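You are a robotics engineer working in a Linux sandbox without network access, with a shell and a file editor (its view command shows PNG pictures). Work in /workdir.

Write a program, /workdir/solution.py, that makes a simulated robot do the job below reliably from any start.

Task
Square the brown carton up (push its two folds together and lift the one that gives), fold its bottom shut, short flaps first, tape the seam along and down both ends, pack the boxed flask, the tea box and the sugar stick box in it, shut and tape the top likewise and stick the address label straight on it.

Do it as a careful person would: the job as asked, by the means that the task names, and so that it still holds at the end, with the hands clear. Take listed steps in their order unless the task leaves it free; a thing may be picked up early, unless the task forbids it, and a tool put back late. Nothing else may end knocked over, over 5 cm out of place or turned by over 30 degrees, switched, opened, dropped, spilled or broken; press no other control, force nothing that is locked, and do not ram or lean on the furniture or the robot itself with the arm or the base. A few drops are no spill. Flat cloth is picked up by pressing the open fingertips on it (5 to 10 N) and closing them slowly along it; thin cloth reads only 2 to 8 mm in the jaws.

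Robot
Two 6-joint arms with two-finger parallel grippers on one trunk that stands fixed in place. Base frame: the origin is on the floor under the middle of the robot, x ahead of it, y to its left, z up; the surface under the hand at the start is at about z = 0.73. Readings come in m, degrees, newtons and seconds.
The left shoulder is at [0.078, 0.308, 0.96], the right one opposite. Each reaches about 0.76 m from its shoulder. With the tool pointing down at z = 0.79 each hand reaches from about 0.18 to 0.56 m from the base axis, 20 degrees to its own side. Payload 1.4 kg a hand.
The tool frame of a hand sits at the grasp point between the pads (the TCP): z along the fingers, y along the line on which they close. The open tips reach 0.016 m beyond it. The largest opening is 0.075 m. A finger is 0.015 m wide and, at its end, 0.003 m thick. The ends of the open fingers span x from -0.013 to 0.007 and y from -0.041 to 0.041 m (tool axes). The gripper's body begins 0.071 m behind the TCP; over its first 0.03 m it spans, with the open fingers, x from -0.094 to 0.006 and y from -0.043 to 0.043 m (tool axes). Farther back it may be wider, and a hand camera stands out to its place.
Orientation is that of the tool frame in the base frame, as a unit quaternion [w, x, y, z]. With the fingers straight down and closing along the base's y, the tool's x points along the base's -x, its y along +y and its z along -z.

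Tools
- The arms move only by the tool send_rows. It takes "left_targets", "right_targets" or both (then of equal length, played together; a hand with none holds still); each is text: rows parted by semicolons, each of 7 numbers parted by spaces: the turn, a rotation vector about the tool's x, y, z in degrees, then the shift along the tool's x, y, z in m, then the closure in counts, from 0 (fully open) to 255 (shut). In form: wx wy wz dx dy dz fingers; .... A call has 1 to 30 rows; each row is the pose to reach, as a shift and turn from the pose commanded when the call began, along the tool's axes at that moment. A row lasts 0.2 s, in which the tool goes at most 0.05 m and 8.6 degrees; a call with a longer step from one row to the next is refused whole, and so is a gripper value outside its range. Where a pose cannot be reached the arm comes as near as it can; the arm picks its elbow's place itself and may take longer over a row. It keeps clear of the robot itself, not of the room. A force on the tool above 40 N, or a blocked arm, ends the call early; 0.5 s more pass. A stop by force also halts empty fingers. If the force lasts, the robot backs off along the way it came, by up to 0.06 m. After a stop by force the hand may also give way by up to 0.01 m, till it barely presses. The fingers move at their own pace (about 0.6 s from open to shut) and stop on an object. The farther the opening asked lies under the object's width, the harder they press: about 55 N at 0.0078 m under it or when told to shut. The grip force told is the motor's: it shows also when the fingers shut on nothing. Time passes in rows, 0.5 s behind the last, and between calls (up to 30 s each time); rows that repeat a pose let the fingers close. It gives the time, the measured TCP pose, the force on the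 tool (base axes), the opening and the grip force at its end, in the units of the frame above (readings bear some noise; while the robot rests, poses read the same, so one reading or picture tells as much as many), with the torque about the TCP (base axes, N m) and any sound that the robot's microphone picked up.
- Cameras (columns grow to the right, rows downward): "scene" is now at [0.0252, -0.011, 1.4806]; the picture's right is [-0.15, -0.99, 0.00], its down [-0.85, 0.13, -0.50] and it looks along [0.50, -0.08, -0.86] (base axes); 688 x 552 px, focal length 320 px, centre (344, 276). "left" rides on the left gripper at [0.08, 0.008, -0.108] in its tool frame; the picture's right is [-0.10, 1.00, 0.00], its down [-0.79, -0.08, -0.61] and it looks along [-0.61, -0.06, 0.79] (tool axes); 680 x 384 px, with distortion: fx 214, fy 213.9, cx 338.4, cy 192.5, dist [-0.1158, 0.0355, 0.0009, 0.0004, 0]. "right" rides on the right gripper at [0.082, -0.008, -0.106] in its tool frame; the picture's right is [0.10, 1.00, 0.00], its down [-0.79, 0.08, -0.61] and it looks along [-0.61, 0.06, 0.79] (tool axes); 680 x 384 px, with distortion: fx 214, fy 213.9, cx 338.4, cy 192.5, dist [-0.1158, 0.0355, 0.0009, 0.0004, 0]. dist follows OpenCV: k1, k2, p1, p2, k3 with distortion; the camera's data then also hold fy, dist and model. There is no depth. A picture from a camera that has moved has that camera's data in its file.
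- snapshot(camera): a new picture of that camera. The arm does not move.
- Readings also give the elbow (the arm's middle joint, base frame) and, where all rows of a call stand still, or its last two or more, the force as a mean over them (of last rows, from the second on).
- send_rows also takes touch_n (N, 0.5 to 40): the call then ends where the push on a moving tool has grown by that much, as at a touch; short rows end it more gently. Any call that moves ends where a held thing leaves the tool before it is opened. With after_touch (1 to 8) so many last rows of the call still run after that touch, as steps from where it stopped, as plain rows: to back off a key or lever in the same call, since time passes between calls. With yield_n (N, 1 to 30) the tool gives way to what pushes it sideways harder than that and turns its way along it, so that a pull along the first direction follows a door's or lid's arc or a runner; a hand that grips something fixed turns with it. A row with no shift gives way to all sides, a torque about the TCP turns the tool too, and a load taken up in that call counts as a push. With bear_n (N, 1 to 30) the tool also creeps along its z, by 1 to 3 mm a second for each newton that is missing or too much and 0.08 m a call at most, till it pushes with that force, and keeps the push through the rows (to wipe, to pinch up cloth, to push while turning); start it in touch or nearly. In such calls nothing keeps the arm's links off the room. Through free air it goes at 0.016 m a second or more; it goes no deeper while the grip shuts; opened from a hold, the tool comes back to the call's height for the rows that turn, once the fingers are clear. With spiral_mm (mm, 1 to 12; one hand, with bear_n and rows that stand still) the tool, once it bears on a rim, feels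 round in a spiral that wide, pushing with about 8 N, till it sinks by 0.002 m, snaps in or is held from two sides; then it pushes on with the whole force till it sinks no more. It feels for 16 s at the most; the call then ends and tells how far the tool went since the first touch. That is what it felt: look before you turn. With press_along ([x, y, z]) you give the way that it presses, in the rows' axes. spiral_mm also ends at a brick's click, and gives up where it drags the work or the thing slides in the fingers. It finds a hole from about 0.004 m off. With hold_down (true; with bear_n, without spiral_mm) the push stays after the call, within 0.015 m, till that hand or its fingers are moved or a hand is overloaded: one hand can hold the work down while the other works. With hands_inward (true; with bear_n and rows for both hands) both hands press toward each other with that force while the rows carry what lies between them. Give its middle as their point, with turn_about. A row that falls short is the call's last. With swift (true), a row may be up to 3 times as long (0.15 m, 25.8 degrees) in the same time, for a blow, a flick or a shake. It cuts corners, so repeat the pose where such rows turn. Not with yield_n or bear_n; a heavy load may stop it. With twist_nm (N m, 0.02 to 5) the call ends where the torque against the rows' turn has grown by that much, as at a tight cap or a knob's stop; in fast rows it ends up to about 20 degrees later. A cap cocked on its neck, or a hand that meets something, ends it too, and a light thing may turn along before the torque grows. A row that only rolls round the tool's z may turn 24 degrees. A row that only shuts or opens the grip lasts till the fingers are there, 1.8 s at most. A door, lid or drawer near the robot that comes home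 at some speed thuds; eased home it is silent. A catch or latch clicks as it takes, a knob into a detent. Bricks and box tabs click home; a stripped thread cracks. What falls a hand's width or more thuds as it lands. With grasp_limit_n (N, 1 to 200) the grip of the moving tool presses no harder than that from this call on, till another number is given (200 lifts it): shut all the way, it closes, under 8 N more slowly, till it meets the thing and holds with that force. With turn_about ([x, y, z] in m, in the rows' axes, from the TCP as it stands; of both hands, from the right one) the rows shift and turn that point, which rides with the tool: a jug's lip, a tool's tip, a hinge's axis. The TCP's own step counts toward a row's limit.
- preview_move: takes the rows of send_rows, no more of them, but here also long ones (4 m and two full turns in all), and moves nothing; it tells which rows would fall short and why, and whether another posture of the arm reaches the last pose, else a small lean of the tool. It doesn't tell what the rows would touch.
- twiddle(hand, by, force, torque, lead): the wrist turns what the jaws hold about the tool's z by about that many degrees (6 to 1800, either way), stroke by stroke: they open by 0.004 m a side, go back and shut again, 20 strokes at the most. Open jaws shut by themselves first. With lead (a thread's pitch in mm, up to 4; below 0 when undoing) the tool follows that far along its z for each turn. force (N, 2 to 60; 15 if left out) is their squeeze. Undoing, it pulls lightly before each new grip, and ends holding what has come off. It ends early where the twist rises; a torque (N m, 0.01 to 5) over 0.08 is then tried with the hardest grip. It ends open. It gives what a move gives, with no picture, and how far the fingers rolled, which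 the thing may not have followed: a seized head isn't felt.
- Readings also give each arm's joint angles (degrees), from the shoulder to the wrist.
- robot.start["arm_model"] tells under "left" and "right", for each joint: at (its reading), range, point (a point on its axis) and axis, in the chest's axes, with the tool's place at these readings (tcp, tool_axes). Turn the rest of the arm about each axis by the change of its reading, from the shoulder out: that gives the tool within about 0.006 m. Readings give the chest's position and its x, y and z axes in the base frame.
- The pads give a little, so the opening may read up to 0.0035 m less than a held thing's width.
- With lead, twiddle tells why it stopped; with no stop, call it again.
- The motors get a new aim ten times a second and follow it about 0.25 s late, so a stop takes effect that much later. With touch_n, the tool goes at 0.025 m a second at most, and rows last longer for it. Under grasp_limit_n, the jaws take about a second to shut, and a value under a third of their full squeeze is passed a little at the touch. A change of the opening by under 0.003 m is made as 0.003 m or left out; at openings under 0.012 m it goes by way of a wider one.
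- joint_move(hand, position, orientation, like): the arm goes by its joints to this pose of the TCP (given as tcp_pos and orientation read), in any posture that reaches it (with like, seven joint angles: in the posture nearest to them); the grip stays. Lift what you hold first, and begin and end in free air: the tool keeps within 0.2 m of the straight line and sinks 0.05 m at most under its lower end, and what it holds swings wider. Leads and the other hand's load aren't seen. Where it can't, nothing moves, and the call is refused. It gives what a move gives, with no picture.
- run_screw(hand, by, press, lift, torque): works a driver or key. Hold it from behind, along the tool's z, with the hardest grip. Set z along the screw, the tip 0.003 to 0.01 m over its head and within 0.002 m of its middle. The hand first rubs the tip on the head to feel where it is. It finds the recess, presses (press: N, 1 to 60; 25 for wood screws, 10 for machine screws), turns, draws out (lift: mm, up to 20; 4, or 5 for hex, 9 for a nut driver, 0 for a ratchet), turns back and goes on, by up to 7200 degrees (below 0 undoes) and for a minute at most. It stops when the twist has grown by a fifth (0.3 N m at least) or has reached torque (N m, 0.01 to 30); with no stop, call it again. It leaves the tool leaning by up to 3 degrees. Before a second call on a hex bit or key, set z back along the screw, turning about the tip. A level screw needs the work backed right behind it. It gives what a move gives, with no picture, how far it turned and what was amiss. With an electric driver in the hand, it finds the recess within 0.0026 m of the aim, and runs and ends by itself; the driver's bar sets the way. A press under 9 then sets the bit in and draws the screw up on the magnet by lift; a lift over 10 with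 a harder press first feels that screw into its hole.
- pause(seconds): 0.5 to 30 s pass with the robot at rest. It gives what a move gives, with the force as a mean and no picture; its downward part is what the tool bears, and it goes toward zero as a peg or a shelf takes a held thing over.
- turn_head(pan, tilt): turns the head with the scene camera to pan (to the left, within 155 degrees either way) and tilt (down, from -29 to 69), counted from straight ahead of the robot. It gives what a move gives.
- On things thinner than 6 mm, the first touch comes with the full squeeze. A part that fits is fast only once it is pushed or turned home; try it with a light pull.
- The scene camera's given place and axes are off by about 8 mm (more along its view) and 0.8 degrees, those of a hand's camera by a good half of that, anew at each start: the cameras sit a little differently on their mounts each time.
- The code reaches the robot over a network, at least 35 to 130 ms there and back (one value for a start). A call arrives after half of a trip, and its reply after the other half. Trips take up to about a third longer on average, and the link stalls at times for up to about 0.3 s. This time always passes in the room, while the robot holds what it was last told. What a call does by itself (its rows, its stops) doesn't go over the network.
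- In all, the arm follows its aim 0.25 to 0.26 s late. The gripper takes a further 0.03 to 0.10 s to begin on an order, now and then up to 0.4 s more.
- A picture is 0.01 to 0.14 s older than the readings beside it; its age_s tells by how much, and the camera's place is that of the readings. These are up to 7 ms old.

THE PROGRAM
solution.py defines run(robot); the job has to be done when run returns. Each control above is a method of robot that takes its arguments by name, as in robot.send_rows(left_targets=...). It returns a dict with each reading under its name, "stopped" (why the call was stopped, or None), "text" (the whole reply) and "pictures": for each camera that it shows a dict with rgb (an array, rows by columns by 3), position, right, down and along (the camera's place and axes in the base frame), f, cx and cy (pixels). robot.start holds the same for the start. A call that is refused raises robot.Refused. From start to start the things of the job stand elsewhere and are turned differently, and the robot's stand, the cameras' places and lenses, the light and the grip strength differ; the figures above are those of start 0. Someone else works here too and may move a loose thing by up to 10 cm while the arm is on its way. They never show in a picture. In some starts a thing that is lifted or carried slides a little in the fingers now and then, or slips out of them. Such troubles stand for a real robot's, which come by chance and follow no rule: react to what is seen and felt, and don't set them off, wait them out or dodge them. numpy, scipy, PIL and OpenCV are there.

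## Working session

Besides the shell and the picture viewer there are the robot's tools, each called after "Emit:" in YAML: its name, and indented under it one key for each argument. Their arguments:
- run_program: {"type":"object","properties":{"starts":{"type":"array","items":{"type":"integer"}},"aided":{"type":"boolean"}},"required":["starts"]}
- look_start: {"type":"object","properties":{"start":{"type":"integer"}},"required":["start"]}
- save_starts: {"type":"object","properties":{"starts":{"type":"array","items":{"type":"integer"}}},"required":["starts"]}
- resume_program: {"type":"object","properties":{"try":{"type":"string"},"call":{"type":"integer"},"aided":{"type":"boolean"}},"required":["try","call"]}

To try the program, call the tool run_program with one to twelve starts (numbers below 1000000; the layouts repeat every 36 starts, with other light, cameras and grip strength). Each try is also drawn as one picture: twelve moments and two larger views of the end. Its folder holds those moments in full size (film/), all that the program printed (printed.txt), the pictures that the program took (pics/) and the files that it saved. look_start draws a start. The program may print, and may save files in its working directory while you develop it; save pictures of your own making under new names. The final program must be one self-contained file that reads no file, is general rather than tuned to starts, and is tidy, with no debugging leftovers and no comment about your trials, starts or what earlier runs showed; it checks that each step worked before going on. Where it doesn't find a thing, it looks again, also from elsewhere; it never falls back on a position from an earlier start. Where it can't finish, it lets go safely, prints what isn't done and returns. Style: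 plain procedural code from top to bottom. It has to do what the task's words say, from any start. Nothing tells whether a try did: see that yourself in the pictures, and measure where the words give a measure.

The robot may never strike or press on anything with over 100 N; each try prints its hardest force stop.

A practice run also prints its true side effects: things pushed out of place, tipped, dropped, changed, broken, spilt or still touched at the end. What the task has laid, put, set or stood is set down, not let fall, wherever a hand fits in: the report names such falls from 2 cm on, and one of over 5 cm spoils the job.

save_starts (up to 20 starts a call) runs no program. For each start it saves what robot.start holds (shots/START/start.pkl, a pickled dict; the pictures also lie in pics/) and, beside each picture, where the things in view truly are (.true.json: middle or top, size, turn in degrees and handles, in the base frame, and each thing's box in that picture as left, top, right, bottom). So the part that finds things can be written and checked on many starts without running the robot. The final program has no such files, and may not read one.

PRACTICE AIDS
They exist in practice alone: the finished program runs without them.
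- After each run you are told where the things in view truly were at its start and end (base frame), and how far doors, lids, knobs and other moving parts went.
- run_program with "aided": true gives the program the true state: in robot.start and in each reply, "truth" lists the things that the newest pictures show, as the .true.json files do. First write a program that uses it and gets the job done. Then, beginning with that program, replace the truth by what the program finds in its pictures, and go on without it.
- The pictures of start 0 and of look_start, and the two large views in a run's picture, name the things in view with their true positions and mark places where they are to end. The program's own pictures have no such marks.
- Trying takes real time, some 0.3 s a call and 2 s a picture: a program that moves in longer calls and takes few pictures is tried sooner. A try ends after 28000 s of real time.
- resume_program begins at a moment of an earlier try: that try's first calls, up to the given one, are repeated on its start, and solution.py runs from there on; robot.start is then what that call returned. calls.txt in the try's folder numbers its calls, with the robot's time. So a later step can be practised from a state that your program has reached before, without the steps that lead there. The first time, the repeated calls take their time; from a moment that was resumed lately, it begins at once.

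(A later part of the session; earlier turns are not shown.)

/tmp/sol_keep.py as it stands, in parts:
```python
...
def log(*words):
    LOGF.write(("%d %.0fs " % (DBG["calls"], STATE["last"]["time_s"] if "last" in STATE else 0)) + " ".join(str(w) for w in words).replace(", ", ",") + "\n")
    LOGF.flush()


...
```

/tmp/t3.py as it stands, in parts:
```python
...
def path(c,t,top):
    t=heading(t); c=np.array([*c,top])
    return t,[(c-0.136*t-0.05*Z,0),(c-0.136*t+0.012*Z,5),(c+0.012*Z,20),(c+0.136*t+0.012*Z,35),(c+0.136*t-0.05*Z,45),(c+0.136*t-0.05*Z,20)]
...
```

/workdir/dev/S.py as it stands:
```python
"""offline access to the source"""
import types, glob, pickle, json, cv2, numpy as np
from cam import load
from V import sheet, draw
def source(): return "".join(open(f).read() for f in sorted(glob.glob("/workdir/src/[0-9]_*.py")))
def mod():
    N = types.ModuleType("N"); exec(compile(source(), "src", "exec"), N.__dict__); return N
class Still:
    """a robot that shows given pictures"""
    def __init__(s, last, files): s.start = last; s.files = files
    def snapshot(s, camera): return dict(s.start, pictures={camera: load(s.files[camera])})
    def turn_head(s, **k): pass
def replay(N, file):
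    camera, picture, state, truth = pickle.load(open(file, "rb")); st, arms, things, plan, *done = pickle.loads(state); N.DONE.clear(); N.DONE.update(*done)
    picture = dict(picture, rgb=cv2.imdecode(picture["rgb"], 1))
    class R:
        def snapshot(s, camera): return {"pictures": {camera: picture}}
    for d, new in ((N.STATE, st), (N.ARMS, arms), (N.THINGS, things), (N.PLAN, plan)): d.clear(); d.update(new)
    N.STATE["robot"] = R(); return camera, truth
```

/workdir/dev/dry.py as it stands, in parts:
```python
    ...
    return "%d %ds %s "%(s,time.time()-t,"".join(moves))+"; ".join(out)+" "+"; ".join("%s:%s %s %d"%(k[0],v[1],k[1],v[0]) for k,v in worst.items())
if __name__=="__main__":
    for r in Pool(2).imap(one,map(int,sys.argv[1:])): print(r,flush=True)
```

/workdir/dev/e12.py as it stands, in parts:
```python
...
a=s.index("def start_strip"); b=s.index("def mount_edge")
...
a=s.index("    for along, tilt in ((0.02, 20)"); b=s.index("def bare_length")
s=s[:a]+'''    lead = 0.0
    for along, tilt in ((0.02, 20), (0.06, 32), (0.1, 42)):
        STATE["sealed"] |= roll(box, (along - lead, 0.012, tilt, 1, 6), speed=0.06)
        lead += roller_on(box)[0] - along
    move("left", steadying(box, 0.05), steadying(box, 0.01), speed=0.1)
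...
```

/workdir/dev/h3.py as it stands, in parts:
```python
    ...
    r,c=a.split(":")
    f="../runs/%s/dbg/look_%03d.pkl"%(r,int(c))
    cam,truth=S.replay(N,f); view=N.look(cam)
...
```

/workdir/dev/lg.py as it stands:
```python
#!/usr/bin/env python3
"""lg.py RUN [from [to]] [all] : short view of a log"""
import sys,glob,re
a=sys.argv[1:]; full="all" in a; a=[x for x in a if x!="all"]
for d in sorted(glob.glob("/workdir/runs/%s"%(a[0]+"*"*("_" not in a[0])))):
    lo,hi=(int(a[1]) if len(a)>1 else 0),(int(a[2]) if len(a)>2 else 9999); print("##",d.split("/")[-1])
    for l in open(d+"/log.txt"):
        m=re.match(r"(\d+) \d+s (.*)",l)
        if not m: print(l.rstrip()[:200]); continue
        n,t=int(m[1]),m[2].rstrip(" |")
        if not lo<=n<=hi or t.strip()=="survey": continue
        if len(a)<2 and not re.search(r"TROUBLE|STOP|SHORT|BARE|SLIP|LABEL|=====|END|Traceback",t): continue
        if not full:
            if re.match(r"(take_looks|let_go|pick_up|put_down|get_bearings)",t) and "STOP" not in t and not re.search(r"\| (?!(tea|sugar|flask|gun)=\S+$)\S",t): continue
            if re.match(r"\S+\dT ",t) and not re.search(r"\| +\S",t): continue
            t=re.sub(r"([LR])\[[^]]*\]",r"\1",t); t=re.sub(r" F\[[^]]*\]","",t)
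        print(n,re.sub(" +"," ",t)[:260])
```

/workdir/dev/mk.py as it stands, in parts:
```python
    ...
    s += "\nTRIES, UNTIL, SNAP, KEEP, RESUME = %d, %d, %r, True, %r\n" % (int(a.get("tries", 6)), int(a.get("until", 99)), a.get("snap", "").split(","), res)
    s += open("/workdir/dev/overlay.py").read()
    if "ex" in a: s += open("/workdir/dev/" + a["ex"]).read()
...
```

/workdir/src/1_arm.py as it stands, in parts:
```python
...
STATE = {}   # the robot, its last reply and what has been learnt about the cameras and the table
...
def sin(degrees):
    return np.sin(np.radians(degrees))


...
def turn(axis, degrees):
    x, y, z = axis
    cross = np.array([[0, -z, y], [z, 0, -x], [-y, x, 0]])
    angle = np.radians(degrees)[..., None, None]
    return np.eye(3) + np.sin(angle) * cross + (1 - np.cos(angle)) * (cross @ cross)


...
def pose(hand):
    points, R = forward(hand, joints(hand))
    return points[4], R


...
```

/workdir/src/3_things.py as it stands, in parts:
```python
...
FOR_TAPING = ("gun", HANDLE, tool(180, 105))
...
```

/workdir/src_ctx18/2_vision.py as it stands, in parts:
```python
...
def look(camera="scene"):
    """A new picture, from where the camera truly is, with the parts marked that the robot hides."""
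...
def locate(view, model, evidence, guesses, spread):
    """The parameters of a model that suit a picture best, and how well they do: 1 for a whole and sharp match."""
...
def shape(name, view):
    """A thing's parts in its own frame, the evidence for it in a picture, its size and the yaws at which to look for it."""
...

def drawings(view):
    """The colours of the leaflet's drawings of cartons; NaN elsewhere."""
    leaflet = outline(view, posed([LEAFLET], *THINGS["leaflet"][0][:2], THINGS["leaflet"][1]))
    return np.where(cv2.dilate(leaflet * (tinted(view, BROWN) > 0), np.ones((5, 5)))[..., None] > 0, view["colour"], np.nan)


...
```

```bash
cd /workdir; python3 dev/lg.py 115_start45 222 324 all | cut -c1-215 | sed 's/|L e[^|]*|/|/' | grep -v "find$" | awk 'NR<30 || NR>52'
```

```text
## 115_start45
222 pick_up:1036T |R[415,-559,815] e[-2,-1,-1] r0 F[-5,6,0] o74.9
223  find [gun 0.69 [415,-510] 66 err [-12,-1] 1]
224 pick_up:1044 |R[416,-559,797] e[-1,-1,1] r0 F[-1,2,1] o74.9
225 pick_up:1046 |R[415,-559,756] e[-2,-1,0] r0 F[1,0,0] o74.9
226 pick_up:1051 |R[416,-559,757] e[-1,-1,1] r0 F[5,-6,1] o21.8
227 pick_up:1057 |R[416,-556,824] e[-1,2,-7] r1 F[-1,0,-5] o21.8 | gun=[426,-508,825,68,1]
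228  find [flask 0.00 ]
228  find [sugar 0.00 ]
228  find [tea 0.00 ]
229 start_strip:1809T |R[668,-224,1075] e[0,-1,0] r1 F[-10,2,-7] o21.8 | gun=[680,-232,1030,120,91]
230  SLIP [-1,0,3] -4.6 err[1,-4,-8] tilt 89.7 err[5,2,-9] tilt 94.2 true 91
231 start_strip:1811 |R[653,-219,1051] e[0,0,-5] r1 F[12,-2,-1] o21.8 | gun=[664,-230,1004,-145,86]
232 meet_wall:1790 |R[638,-212,1055] e[2,-4,-1] r1 F[7,-1,-2] o21.8 ro[-141,-2,-61] | gun=[651,-224,1010,-125,86]
233 meet_wall:1792 |R[636,-210,1057] e[-1,-2,2] r0 F[-2,-2,-7] o21.8 ro[-136,-1,-58] | gun=[650,-224,1013,-118,87]
234 meet_wall:1792 |R[636,-209,1056] e[-1,-2,0] r0 F[7,-4,-2] o21.8 ro[-135,1,-60]
235 meet_wall:1792 |R[635,-208,1055] e[-1,-1,0] r0 F[-2,-2,-7] o21.8 ro[-133,0,-60]
236 meet_wall:1797 |R[627,-205,1096] e[-2,-2,5] r1 F[11,-5,-2] o21.8 ro[-135,1,-20] | gun=[643,-221,1052,-74,87]
237 meet_wall:1799 |R[657,-224,1077] e[-9,1,1] r2 F[-8,0,-8] o21.8 ro[-167,-1,-39] | gun=[665,-232,1015,-137,86]
238 start_strip:1817 |L[406,-79,934] e[-1,-3,-5] r1 F[0,-1,18] o43.7 |R e[-10,2,1] r1 F[-6,1,-6] o21.8 | gun=[666,-233,1031,-107,87]
239 put_down:1067T |R[419,-561,835] e[2,-2,1] r1 F[2,-2,-4] o21.8 | gun=[431,-509,836,69,1]
240  find [flask 0.00 ]
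240  find [sugar 0.00 ]
240  find [tea 0.00 ]
241 put_down:1071 |R[414,-558,774] e[-3,1,0] r0 F[1,1,-2] o21.8 | gun=[428,-506,776,69,1]
242 put_down:1075 |R[414,-559,757] e[-3,0,2] r1 F[-2,2,2] o21.8 | gun=[428,-507,760,69,1]
243 put_down:1079 |R[414,-558,756] e[-3,1,-2] r1 F[2,-1,0] o46.8
244 put_down:1080 |R[413,-557,823] e[-4,2,-6] r1 F[0,1,-1] o46.8
245 start_strip:1819T |R[201,-560,1021] e[1,0,1] r0 F[2,-2,1] o74.9
267 run_strip:1841 |R[564,-161,1116] e[-6,1,-14] r5 F[-3,1,-3] o21.8 ro[-64,0,-1] | gun=[578,-171,1076,-81,85]
268 run_strip:1841 |R[570,-165,1116] e[-5,1,-14] r5 F[-2,1,-3] o21.8 ro[-70,1,-1] | gun=[583,-175,1076,-82,85]
269 run_strip:1841 |R[575,-168,1115] e[-5,1,-14] r5 F[-4,1,-4] o21.8 ro[-76,1,-1] | gun=[589,-178,1076,-82,85] rip
270 run_strip:1841 |R[580,-171,1115] e[-5,1,-14] r4 F[-6,1,-5] o21.8 ro[-82,1,-1] | gun=[593,-181,1076,-80,85]
271 run_strip:1841 |R[585,-174,1115] e[-5,2,-14] r4 F[-4,1,-4] o21.8 ro[-88,1,-1] | gun=[598,-183,1076,-80,85] rip
272 run_strip:1841 |R[590,-178,1115] e[-5,1,-14] r5 F[-3,0,-4] o21.8 ro[-94,0,-1] | gun=[603,-188,1075,-81,85]
273 run_strip:1841 |R[595,-182,1115] e[-5,1,-14] r4 F[-3,1,-3] o21.8 ro[-100,0,-1] | gun=[608,-191,1075,-80,86]
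274 run_strip:1841 |R[601,-183,1115] e[-4,3,-14] r4 F[-8,0,-5] o21.8 ro[-107,1,-1] | gun=[615,-194,1076,-80,85] rip
275 run_strip:1841 |R[606,-186,1115] e[-5,2,-14] r4 F[-10,1,-6] o21.8 ro[-112,-1,-1] | gun=[619,-196,1076,-81,85]
276 run_strip:1841 |R[611,-189,1115] e[-4,2,-14] r4 F[-10,1,-6] o21.8 ro[-119,0,-1] | gun=[624,-199,1076,-80,85]
277 run_strip:1845 |R[555,-158,1116] e[-3,1,-13] r4 F[5,-1,3] o21.8 ro[-53,0,0] | gun=[569,-171,1075,-80,85] rip
278 run_strip:1846 |R[522,-139,1115] e[-6,2,-14] r5 F[-5,1,-3] o21.8 ro[-14,-3,-1] | gun=[536,-153,1075,-87,85] rip
279 run_strip:1848 |L[473,59,988] e[2,-1,-2] r0 F[1,-2,0] o0.0 |R e[-6,2,-13] r5 F[0,-1,0] o21.8
280 run_strip:1851 |R[443,-90,1118] e[-7,4,-8] r5 F[3,0,3] o21.8 ro[37,3,2] | gun=[464,-109,1081,-45,85] snap,rip
281 run_strip:1851 |R[392,-61,1110] e[-3,2,-4] r4 F[1,-1,3] o21.8 ro[52,3,4] | gun=[420,-85,1079,-38,86] rip
282 run_strip:1851 |R[325,-23,1096] e[-2,3,-2] r3 F[4,1,2] o21.8 ro[96,5,5] | gun=[358,-49,1071,-35,87] rip
283 run_strip:1853 |L[531,-62,936] e[7,-4,3] r2 F[6,-2,4] o0.0 |R e[-2,3,-2] r3 F[2,0,2] o21.8
284 run_strip:1854 |L[531,-62,930] e[7,-4,8] r2 D17.5 F[3,-2,12] o0.0 |R e[-2,3,-2] r3 F[2,0,2] o21.8
285 end_strip:1865 |R[301,-11,1091] e[-4,7,1] r3 F[2,1,0] o21.8 ro[114,7,6] | gun=[335,-37,1068,-33,87] rip
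286 end_strip:1865 |R[284,-15,1061] e[-11,1,-29] r8 F[1,3,-1] o21.8 ro[134,-21,-28] | gun=[314,-41,1035,-39,82]
287 end_strip:1866 |R[285,4,1052] e[7,-4,12] r3 F[-5,2,-4] o21.8 ro[121,6,-24] | gun=[317,-20,1031,-35,88] rip
288 end_strip:1870 |R[284,2,1055] e[7,-2,9] r3 F[-3,3,-5] o21.8 ro[122,5,-21] | rip
289 end_strip:1870 |R[283,-1,1059] e[7,-3,6] r3 F[-4,2,-5] o21.8 ro[121,1,-17] | gun=[315,-25,1037,-35,88]
290 end_strip:1874 |R[282,-2,1015] e[6,-3,9] r3 F[-5,2,-2] o21.8 ro[123,-1,-62] | gun=[315,-26,993,-35,88] rip
291 end_strip:1875 |R[338,-31,1051] e[9,-2,16] r4 F[-6,4,-7] o21.8 ro[113,11,-55] | in=[501,-134,911,-28,0] gun=[363,-50,1016,-33,89] snap
292 end_strip:1876 |R[307,-21,1087] e[3,2,7] r1 F[2,-1,-7] o21.8 ro[158,3,-23] | gun=[333,-43,1050,-35,88]
293 end_strip:1877 |R[332,-41,1167] e[0,1,10] r1 F[-1,-1,-8] o21.8 ro[158,0,51] | gun=[350,-58,1125,-37,88]
294 run_strip:1857 |L[470,59,987] e[-1,0,-4] r0 F[4,-2,0] o0.0 |R e[0,1,11] r1 F[0,-1,-5] o21.8
295 put_down:1067T |R[411,-558,834] e[-3,-3,-2] r1 F[-5,8,-4] o21.8 | gun=[425,-510,832,66,2]
296  find [flask 0.80 [372,337] 84 err [-2,1] -0]
296  find [sugar 0.79 [565,413] 21 err [0,4] 2]
296  find [tea 0.80 [489,348] -61 err [-2,1] -1]
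297 put_down:1071 |R[415,-555,777] e[1,0,1] r0 F[-4,5,-4] o21.8 | gun=[429,-510,776,65,1]
298 put_down:1075 |R[418,-555,761] e[3,-1,3] r1 F[2,-3,1] o21.8 | gun=[432,-509,760,65,1]
299 put_down:1079 |R[416,-554,761] e[1,0,0] r1 F[-4,4,1] o46.8
300 put_down:1080 |R[416,-551,829] e[2,3,-3] r1 F[4,-5,0] o46.8
301 shut_and_tape:1941T |L[199,562,1018] e[-1,2,-2] r0 F[0,-2,-3] o74.9
302 shut_and_tape:1941T |R[202,-561,1019] e[2,-1,-1] r1 F[1,0,2] o74.9
303  carton missing_tape:1897 bottom up 0.85 [499,-137] 63 sh-2 err [-1,-3] 1
304  BARE 32
305 missing_tape:1899T |R[676,-231,958] e[-1,-4,1] r1 F[-7,2,0] o74.9
306  BARE 0
307 missing_tape:1901T |R[203,-559,1020] e[3,1,0] r1 F[2,-2,2] o74.9
307 TROUBLE shut_and_tape:1942 the tape has a gap
309  carton recognise_carton:903 bottom up 0.85 [498,-136] 63 sh-3 err [-2,-2] 1 bottom up:0.82 bottom up:0.85
309 ===== 3 shut and tape the bottom real 728s
310  carton prepare:2253 bottom up 0.85 [497,-136] 63 sh-3 err [-3,-2] 1
311  survey [gun 0.79 [424,-502] 67 err [-8,7] 3]
311  plan lift=[500,-130]60(0.8) 0.2s
312  carton missing_tape:1897 bottom up 0.84 [497,-136] 63 sh-3 err [-3,-2] 1
313  BARE 34
314 missing_tape:1899T |R[671,-230,956] e[-4,-4,-1] r1 F[-5,1,-2] o74.9
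315  BARE 0
316 missing_tape:1901T |R[201,-560,1019] e[1,0,-1] r1 F[-1,2,-1] o74.9
318  carton hold_sealed:1915 bottom up 0.84 [497,-136] 63 sh-3 err [-3,-2] 1
319  carton slide_to:1238 bottom up 0.85 [497,-136] 63 sh-3 err [-3,-2] 1
320 drag:1227T |R[540,-123,990] e[45,15,4] r11 F[-4,-2,-2] o74.9
320 TROUBLE command:214 the right arm doesn't reach
321 let_go:1099 |R[540,-123,990] e[0,0,0] r0 F[-4,-2,-2] o74.9 | STOP the right arm doesn't reach
324 stand_back:2303T |R[201,-560,1020] e[1,0,0] r1 F[-1,2,-1] o74.9
```

```bash
cd /workdir; grep -h SLIP runs/109*/log.txt runs/11*/log.txt | awk '{print $4,$5,$6,$8,$9,$11,$13}' | sort -t' ' -k2 -n | awk '{printf "%s | ", $0; if (NR%3==0) print ""}' | sed 's/err//g' | head -40; grep calib runs/115_start45/log.txt
```

```text
[0,0,6] -6.4 [-1,-9,-9] 89.8 [4,1,-9] 96.3 94 | [4,0,10] -6.3 [1,-16,-11] 89.3 [8,-2,-6] 95.6 95 | [1,0,-1] -6.0 [2,-8,-10] 89.6 [4,-4,-9] 95.6 93 | 
[1,0,8] -5.0 [-1,-12,-9] 89.6 [6,-1,-8] 94.6 94 | [-1,0,3] -4.6 [1,-4,-8] 89.7 [5,2,-9] 94.2 91 | [-2,0,4] -4.5 [2,-8,0] 89.6 [7,-1,-1] 94.1 93 | 
[1,0,-1] -4.4 [0,-8,-8] 89.8 [1,-5,-7] 94.2 93 | [-1,0,2] -4.0 [4,-6,-1] 89.8 [7,0,-2] 93.8 92 | [1,0,-3] -4.0 [4,-2,-4] 89.9 [4,-2,-4] 93.9 93 | 
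[1,0,0] -4.0 [3,0,-2] 89.7 [5,3,-2] 93.7 91 | [-1,0,-4] -3.9 [3,-3,1] 89.8 [3,-3,-1] 93.7 95 | [2,0,2] -3.8 [5,-7,-4] 89.8 [8,-2,-3] 93.6 91 | 
[0,0,-4] -3.4 [6,5,1] 90.0 [6,4,0] 93.5 91 | [0,0,1] -3.3 [8,-5,-4] 89.8 [10,-2,-4] 93.1 91 | [1,0,-1] -3.3 [7,-4,-3] 89.7 [8,-2,-2] 93.0 90 | 
[-1,0,0] -3.1 [7,-1,-4] 89.5 [8,2,-5] 92.6 91 | [0,0,5] -3.1 [1,-8,-4] 89.7 [5,-1,-4] 92.8 91 | [1,0,0] -3.1 [7,-5,-4] 89.5 [9,-2,-3] 92.6 90 | 
[0,0,-6] -2.8 [4,4,-2] 89.4 [2,1,-3] 92.1 90 | [-1,0,-4] -2.7 [4,2,0] 89.7 [2,0,-1] 92.3 91 | [-1,0,4] -2.7 [3,-1,-4] 89.5 [7,4,-4] 92.3 90 | 
[-2,0,5] -2.7 [6,-4,-2] 89.7 [10,3,-4] 92.4 91 | [-2,0,1] -2.6 [3,-4,3] 89.8 [5,-1,0] 92.4 91 | [-4,0,-8] -2.6 [8,5,3] 90.1 [6,0,-2] 92.7 91 | 
[-5,0,1] -2.5 [5,-4,3] 89.6 [7,-1,-2] 92.2 92 | [0,0,-3] -2.5 [4,1,-3] 89.7 [3,1,-3] 92.1 91 | [0,0,1] -2.5 [3,-6,-2] 89.7 [5,-3,-2] 92.2 91 | 
[-1,0,2] -2.3 [5,-1,-3] 89.5 [7,2,-3] 91.8 91 | [1,0,6] -2.3 [1,-4,-8] 89.8 [5,2,-7] 92.1 91 | [0,0,0] -2.2 [2,1,-3] 89.2 [3,2,-4] 91.3 89 | 
[1,0,3] -2.2 [4,-4,-7] 89.3 [6,0,-6] 91.5 90 | [-3,0,-3] -2.1 [6,1,0] 90.2 [6,0,-4] 92.2 91 | [0,0,-2] -2.1 [2,-1,-4] 89.8 [1,-1,-5] 91.9 91 | 
[0,0,1] -2.1 [8,-5,-4] 89.6 [10,-2,-4] 91.7 90 | [2,0,2] -2.1 [2,-1,-6] 89.6 [4,2,-4] 91.7 90 | [-3,0,2] -2.0 [4,-3,-1] 89.7 [6,1,-4] 91.7 92 | 
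[1,0,1] -2.0 [4,-1,0] 89.6 [5,1,1] 91.6 90 | [2,0,7] -2.0 [1,-6,-11] 89.8 [6,1,-9] 91.8 90 | [0,0,-3] -1.9 [2,-1,0] 89.3 [2,-2,-1] 91.1 90 | 
[1,0,-1] -1.9 [5,-3,-3] 89.6 [5,-2,-2] 91.6 91 | [1,0,-8] -1.9 [3,4,-5] 89.8 [0,-2,-4] 91.6 91 | [2,0,0] -1.9 [5,-3,-6] 89.5 [6,-1,-4] 91.4 90 | 
[3,0,-2] -1.9 [4,-3,-6] 89.7 [4,-4,-4] 91.5 90 | [-2,0,-1] -1.8 [-2,0,-4] 89.7 [-1,1,-6] 91.4 91 | [-2,0,5] -1.8 [0,-3,-4] 89.8 [3,3,-6] 91.6 90 | 
[1,0,-1] -1.8 [7,-4,-4] 90.0 [8,-4,-3] 91.9 91 | [1,0,-2] -1.8 [4,-1,-4] 90.1 [4,-2,-4] 91.9 91 | [1,0,-6] -1.8 [2,2,-3] 90.0 [0,-2,-2] 91.8 91 | 
[2,0,2] -1.8 [7,-3,-5] 89.9 [9,0,-3] 91.7 91 | [-1,0,-1] -1.7 [1,-2,-4] 89.4 [1,-1,-6] 91.1 91 | [-1,0,2] -1.7 [6,-1,-2] 89.7 [8,2,-3] 91.5 91 | 
[1,0,0] -1.7 [2,0,-6] 89.7 [2,1,-5] 91.5 90 | [-2,0,1] -1.6 [2,-7,-1] 90.4 [4,-4,-2] 92.0 91 | [0,0,2] -1.6 [6,-4,-2] 89.7 [8,0,-3] 91.3 89 | 
[2,0,1] -1.6 [6,-3,-4] 89.7 [7,-1,-2] 91.2 90 | [2,0,6] -1.6 [3,-6,-9] 89.6 [6,0,-7] 91.2 90 | [-1,0,1] -1.5 [5,-4,-5] 89.8 [6,-2,-6] 91.4 91 | 
[-3,0,1] -1.5 [4,-1,0] 89.7 [5,1,-3] 91.2 90 | [0,0,-2] -1.5 [4,1,-1] 90.0 [4,0,-1] 91.5 91 | [0,0,4] -1.5 [2,-4,-6] 89.9 [5,0,-5] 91.5 90 | 
[1,0,-3] -1.5 [4,-1,-9] 89.8 [3,-2,-7] 91.3 90 | [1,0,5] -1.5 [7,-4,-5] 89.9 [10,2,-4] 91.3 91 | [2,0,-2] -1.5 [4,-3,-7] 89.8 [4,-3,-6] 91.3 91 | 
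[-2,0,-2] -1.4 [3,1,0] 89.9 [3,0,-3] 91.2 90 | [-3,0,1] -1.4 [5,-2,0] 89.9 [7,0,-3] 91.3 91 | [0,0,-5] -1.4 [2,1,-5] 89.7 [1,-2,-5] 91.1 91 | 
[0,0,0] -1.4 [4,-4,-8] 89.7 [4,-2,-8] 91.1 90 | [0,0,3] -1.4 [5,-1,-2] 89.8 [7,2,-3] 91.2 90 | [0,0,6] -1.4 [7,-5,-3] 89.4 [10,2,-4] 90.8 91 | 
[1,0,8] -1.4 [4,-3,-3] 89.5 [8,5,-2] 90.9 90 | [2,0,-4] -1.4 [5,-1,-8] 89.7 [3,-3,-6] 91.1 90 | [2,0,0] -1.4 [3,-3,-8] 90.1 [3,-2,-6] 91.5 90 | 
[-1,0,4] -1.3 [8,-3,-3] 89.9 [10,2,-4] 91.2 91 | [-2,0,-1] -1.3 [4,0,-2] 89.5 [4,0,-4] 90.8 90 | [0,0,-1] -1.3 [5,-3,-6] 90.1 [5,-3,-7] 91.4 91 | 
[0,0,-3] -1.3 [3,0,-2] 89.3 [1,-2,-2] 90.6 90 | [2,0,-1] -1.3 [3,0,-6] 89.8 [3,0,-4] 91.1 91 | [2,0,5] -1.3 [4,0,-3] 89.6 [7,6,-1] 90.9 89 | 
[-1,0,2] -1.2 [5,-3,-3] 89.7 [6,0,-5] 91.0 91 | [-1,0,3] -1.2 [1,-4,-4] 90.0 [3,0,-5] 91.2 90 | [-2,0,3] -1.2 [4,-3,-3] 89.5 [6,0,-5] 90.7 91 | 
[-2,0,5] -1.2 [6,-3,-1] 90.0 [9,2,-3] 91.2 91 | [0,0,3] -1.2 [8,-1,-4] 89.8 [10,3,-4] 91.1 90 | [-1,0,-1] -1.1 [5,-2,-7] 89.5 [5,-2,-8] 90.6 90 | 
[-1,0,-4] -1.1 [7,4,2] 90.0 [6,1,1] 91.1 91 | [-1,0,-6] -1.1 [2,5,-2] 89.8 [-1,1,-3] 90.9 91 | [-1,0,3] -1.1 [8,-2,-4] 89.6 [9,2,-5] 90.7 91 | 
[-2,0,-2] -1.1 [2,1,-2] 89.9 [2,0,-4] 91.1 90 | [0,0,-3] -1.1 [1,0,-3] 89.5 [0,-1,-4] 90.6 90 | [0,0,3] -1.1 [7,-1,-3] 89.9 [8,3,-3] 91.0 91 | 
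[1,0,-4] -1.1 [2,-4,-10] 89.6 [0,-6,-9] 90.7 91 | [-1,0,0] -1.0 [3,-1,2] 90.0 [4,0,1] 91.0 90 | [-1,0,0] -1.0 [8,-2,-3] 89.8 [8,-1,-4] 90.7 91 | 
[-1,0,4] -1.0 [8,-3,-3] 89.8 [11,2,-4] 90.8 90 | [-2,0,3] -1.0 [8,-3,-1] 89.5 [10,1,-2] 90.5 90 | [1,0,0] -1.0 [2,-1,0] 89.5 [2,0,1] 90.5 90 | 
[2,0,-5] -1.0 [6,-1,-2] 89.7 [4,-4,0] 90.7 90 | [2,0,4] -1.0 [7,-2,-5] 89.9 [9,2,-4] 90.9 91 | [-2,0,2] -0.9 [5,-3,-3] 89.4 [6,0,-6] 90.3 91 | 
[-2,0,4] -0.9 [5,-4,-4] 90.0 [7,0,-6] 90.8 91 | [0,0,4] -0.9 [2,-2,-2] 89.6 [5,2,-3] 90.5 90 | [-1,0,1] -0.8 [10,-1,-4] 90.2 [11,1,-5] 91.1 91 | 
[-1,0,1] -0.8 [6,-1,-3] 89.2 [6,1,-4] 90.0 90 | [-2,0,3] -0.8 [5,-2,-4] 89.5 [7,1,-6] 90.3 90 | [-3,0,1] -0.8 [1,-2,0] 89.6 [2,0,-3] 90.4 90 | 
[-1,0,1] -0.7 [5,-1,-4] 89.7 [5,0,-5] 90.3 91 | [-1,0,3] -0.7 [5,-1,-1] 89.8 [6,2,-2] 90.5 90 | [0,0,1] -0.6 [5,-4,-4] 89.7 [6,-2,-4] 90.3 90 | 
[1,0,3] -0.6 [-1,-3,-6] 89.6 [1,0,-5] 90.2 90 | [1,0,-4] -0.5 [5,2,0] 89.8 [3,-1,1] 90.3 90 | [1,0,0] -0.5 [2,-4,-5] 90.0 [3,-4,-4] 90.5 90 | 
[1,0,2] -0.5 [3,-5,-5] 90.2 [4,-3,-4] 90.7 90 | [1,0,7] -0.5 [5,-5,-5] 90.0 [8,2,-4] 90.5 91 | [-1,0,2] -0.4 [1,-3,0] 90.0 [2,-1,-1] 90.4 90 | 
[-1,0,7] -0.4 [1,-3,-2] 89.6 [5,3,-3] 90.0 90 | [0,0,1] -0.3 [4,0,-1] 89.8 [5,1,-2] 90.1 90 | [-2,0,-1] -0.1 [2,0,-1] 89.8 [2,-1,-3] 89.9 90 | 
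[-2,0,-3] -0.1 [4,2,-2] 89.9 [3,-1,-4] 90.0 91 | [1,0,4] -0.1 [1,-1,-1] 90.0 [3,3,0] 90.1 90 | [-2,0,-1] 0.0 [2,-2,-2] 89.8 [2,-3,-4] 89.8 90 | 
18 32s   calib left [-0.2,0.9,1.3,1.7,-1.6,-0.2] [12,5,9] [2,1,7,-6,-3,-2]
30 50s   calib right [-1.5,0.9,0.2,1.8,-2.1,-0.1] [4,3,4] [-2,-4,-13,-7,3,2]
```

```bash
cd /workdir; export OMP_NUM_THREADS=1 OPENBLAS_NUM_THREADS=1; cat > dev/slip.py <<'E'
"""offline study of note_slip"""
import sys,re,glob,os; sys.path.insert(0,'/workdir/dev')
from S import *
from multiprocessing import Pool
files=[]
for lg in sorted(glob.glob('/workdir/runs/109*/log.txt')+glob.glob('/workdir/runs/11*/log.txt')):
    for l in open(lg):
        if ' SLIP' in l: files.append(os.path.dirname(lg)+'/dbg/look_%03d.pkl'%int(l.split()[0]))
N=mod()
def prep(f):
    cam,truth=replay(N,f)
    if 'gun' not in truth: return None
    view,(p,R)=N.look(),N.pose("right")
    drawn=np.linalg.norm((view["colour"]-N.STATE["drawings"])[...,:2],axis=-1)<.12
    parts,ev=N.shape("gun",dict(view,hidden=drawn|view["hidden"]&(view["colour"][...,2]<-.8)))[:2]
    return view,p,R,parts,ev,truth['gun']
def variants(f):
    got=prep(f)
    if got is None: return None
    view,p,R,parts,ev,t=got; out=[]
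    lat=-(R@N.FOR_TAPING[2].T)[:,2]; lat[2]=0; lat/=np.linalg.norm(lat)
    true=np.dot(t['centre'],lat)+.1415*N.sin(t['tilt']-90)
    for dz,dh,sd in VAR:
        P=[parts[0]+dz*N.Z,parts[1]+dh*N.Z]
        def grasp(s): return N.HANDLE+[s[0],s[3],s[1]],N.turn(N.Y,s[2])@N.FOR_TAPING[2]
        def model(s):
            spot,grip=grasp(s); return [p+(q-spot)@grip@R.T for q in P]
        s,m=N.locate(view,model,ev,[np.zeros(4)],sd) if sd else (np.zeros(4),1)
        spot,grip=grasp(s); ro=p+R@((N.ROLLER-spot)@grip); c=p+R@((.029*N.Z-spot)@grip)
        out.append((1000*(ro@lat-true),90-s[2]-t['tilt']-.3,1000*(c[2]-t['centre'][2]),m))
    return out,t['tilt']
VAR=eval(sys.argv[1])
if __name__=="__main__":
    res=[r for r in Pool(2).map(variants,files) if r]
    A=np.array([r[0] for r in res]); print(len(A))
    for k,v in enumerate(VAR): a=A[:,k]; print(v,"lat %.1f sd %.1f max %.0f %.0f | tilt %.1f sd %.1f | z %.1f sd %.1f | match %.2f min %.2f"%(a[:,0].mean(),a[:,0].std(),a[:,0].min(),a[:,0].max(),a[:,1].mean(),a[:,1].std(),a[:,2].mean(),a[:,2].std(),a[:,3].mean(),a[:,3].min()))
E
time python3 dev/slip.py "[(0,0,None),(0,0,(.002,.008,5,1e-5)),(0,0,(.005,.008,5,1e-5)),(0,0,(.005,.008,5,.005)),(-.003,0,(.002,.008,5,1e-5)),(0,.003,(.002,.008,5,1e-5)),(0,0,(.002,.008,2.5,1e-5)),(0,0,(.002,.004,5,1e-5))]"
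```

```text
128
(0, 0, None) lat -2.5 sd 4.7 max -27 5 | tilt -1.0 sd 1.0 | z -3.5 sd 2.9 | match 1.00 min 1.00
(0, 0, (0.002, 0.008, 5, 1e-05)) lat 4.1 sd 3.7 max -6 13 | tilt 0.7 sd 1.0 | z -3.8 sd 2.3 | match 0.76 min 0.66
(0, 0, (0.005, 0.008, 5, 1e-05)) lat 4.0 sd 3.7 max -5 13 | tilt 0.7 sd 1.0 | z -3.2 sd 2.7 | match 0.77 min 0.66
(0, 0, (0.005, 0.008, 5, 0.005)) lat 3.8 sd 4.0 max -8 14 | tilt 0.8 sd 1.0 | z -2.3 sd 2.9 | match 0.77 min 0.68
(-0.003, 0, (0.002, 0.008, 5, 1e-05)) lat -0.2 sd 3.3 max -9 8 | tilt -0.1 sd 0.9 | z -3.8 sd 2.3 | match 0.77 min 0.67
(0, 0.003, (0.002, 0.008, 5, 1e-05)) lat 2.8 sd 3.5 max -9 12 | tilt -0.1 sd 0.9 | z -3.7 sd 2.2 | match 0.77 min 0.66
(0, 0, (0.002, 0.008, 2.5, 1e-05)) lat 4.0 sd 3.1 max -6 12 | tilt 0.7 sd 0.8 | z -3.7 sd 2.3 | match 0.76 min 0.66
(0, 0, (0.002, 0.004, 5, 1e-05)) lat 3.3 sd 3.5 max -6 12 | tilt 0.7 sd 1.0 | z -3.8 sd 2.2 | match 0.77 min 0.66
real	0m9.311s
user	0m17.116s
sys	0m0.558s
```

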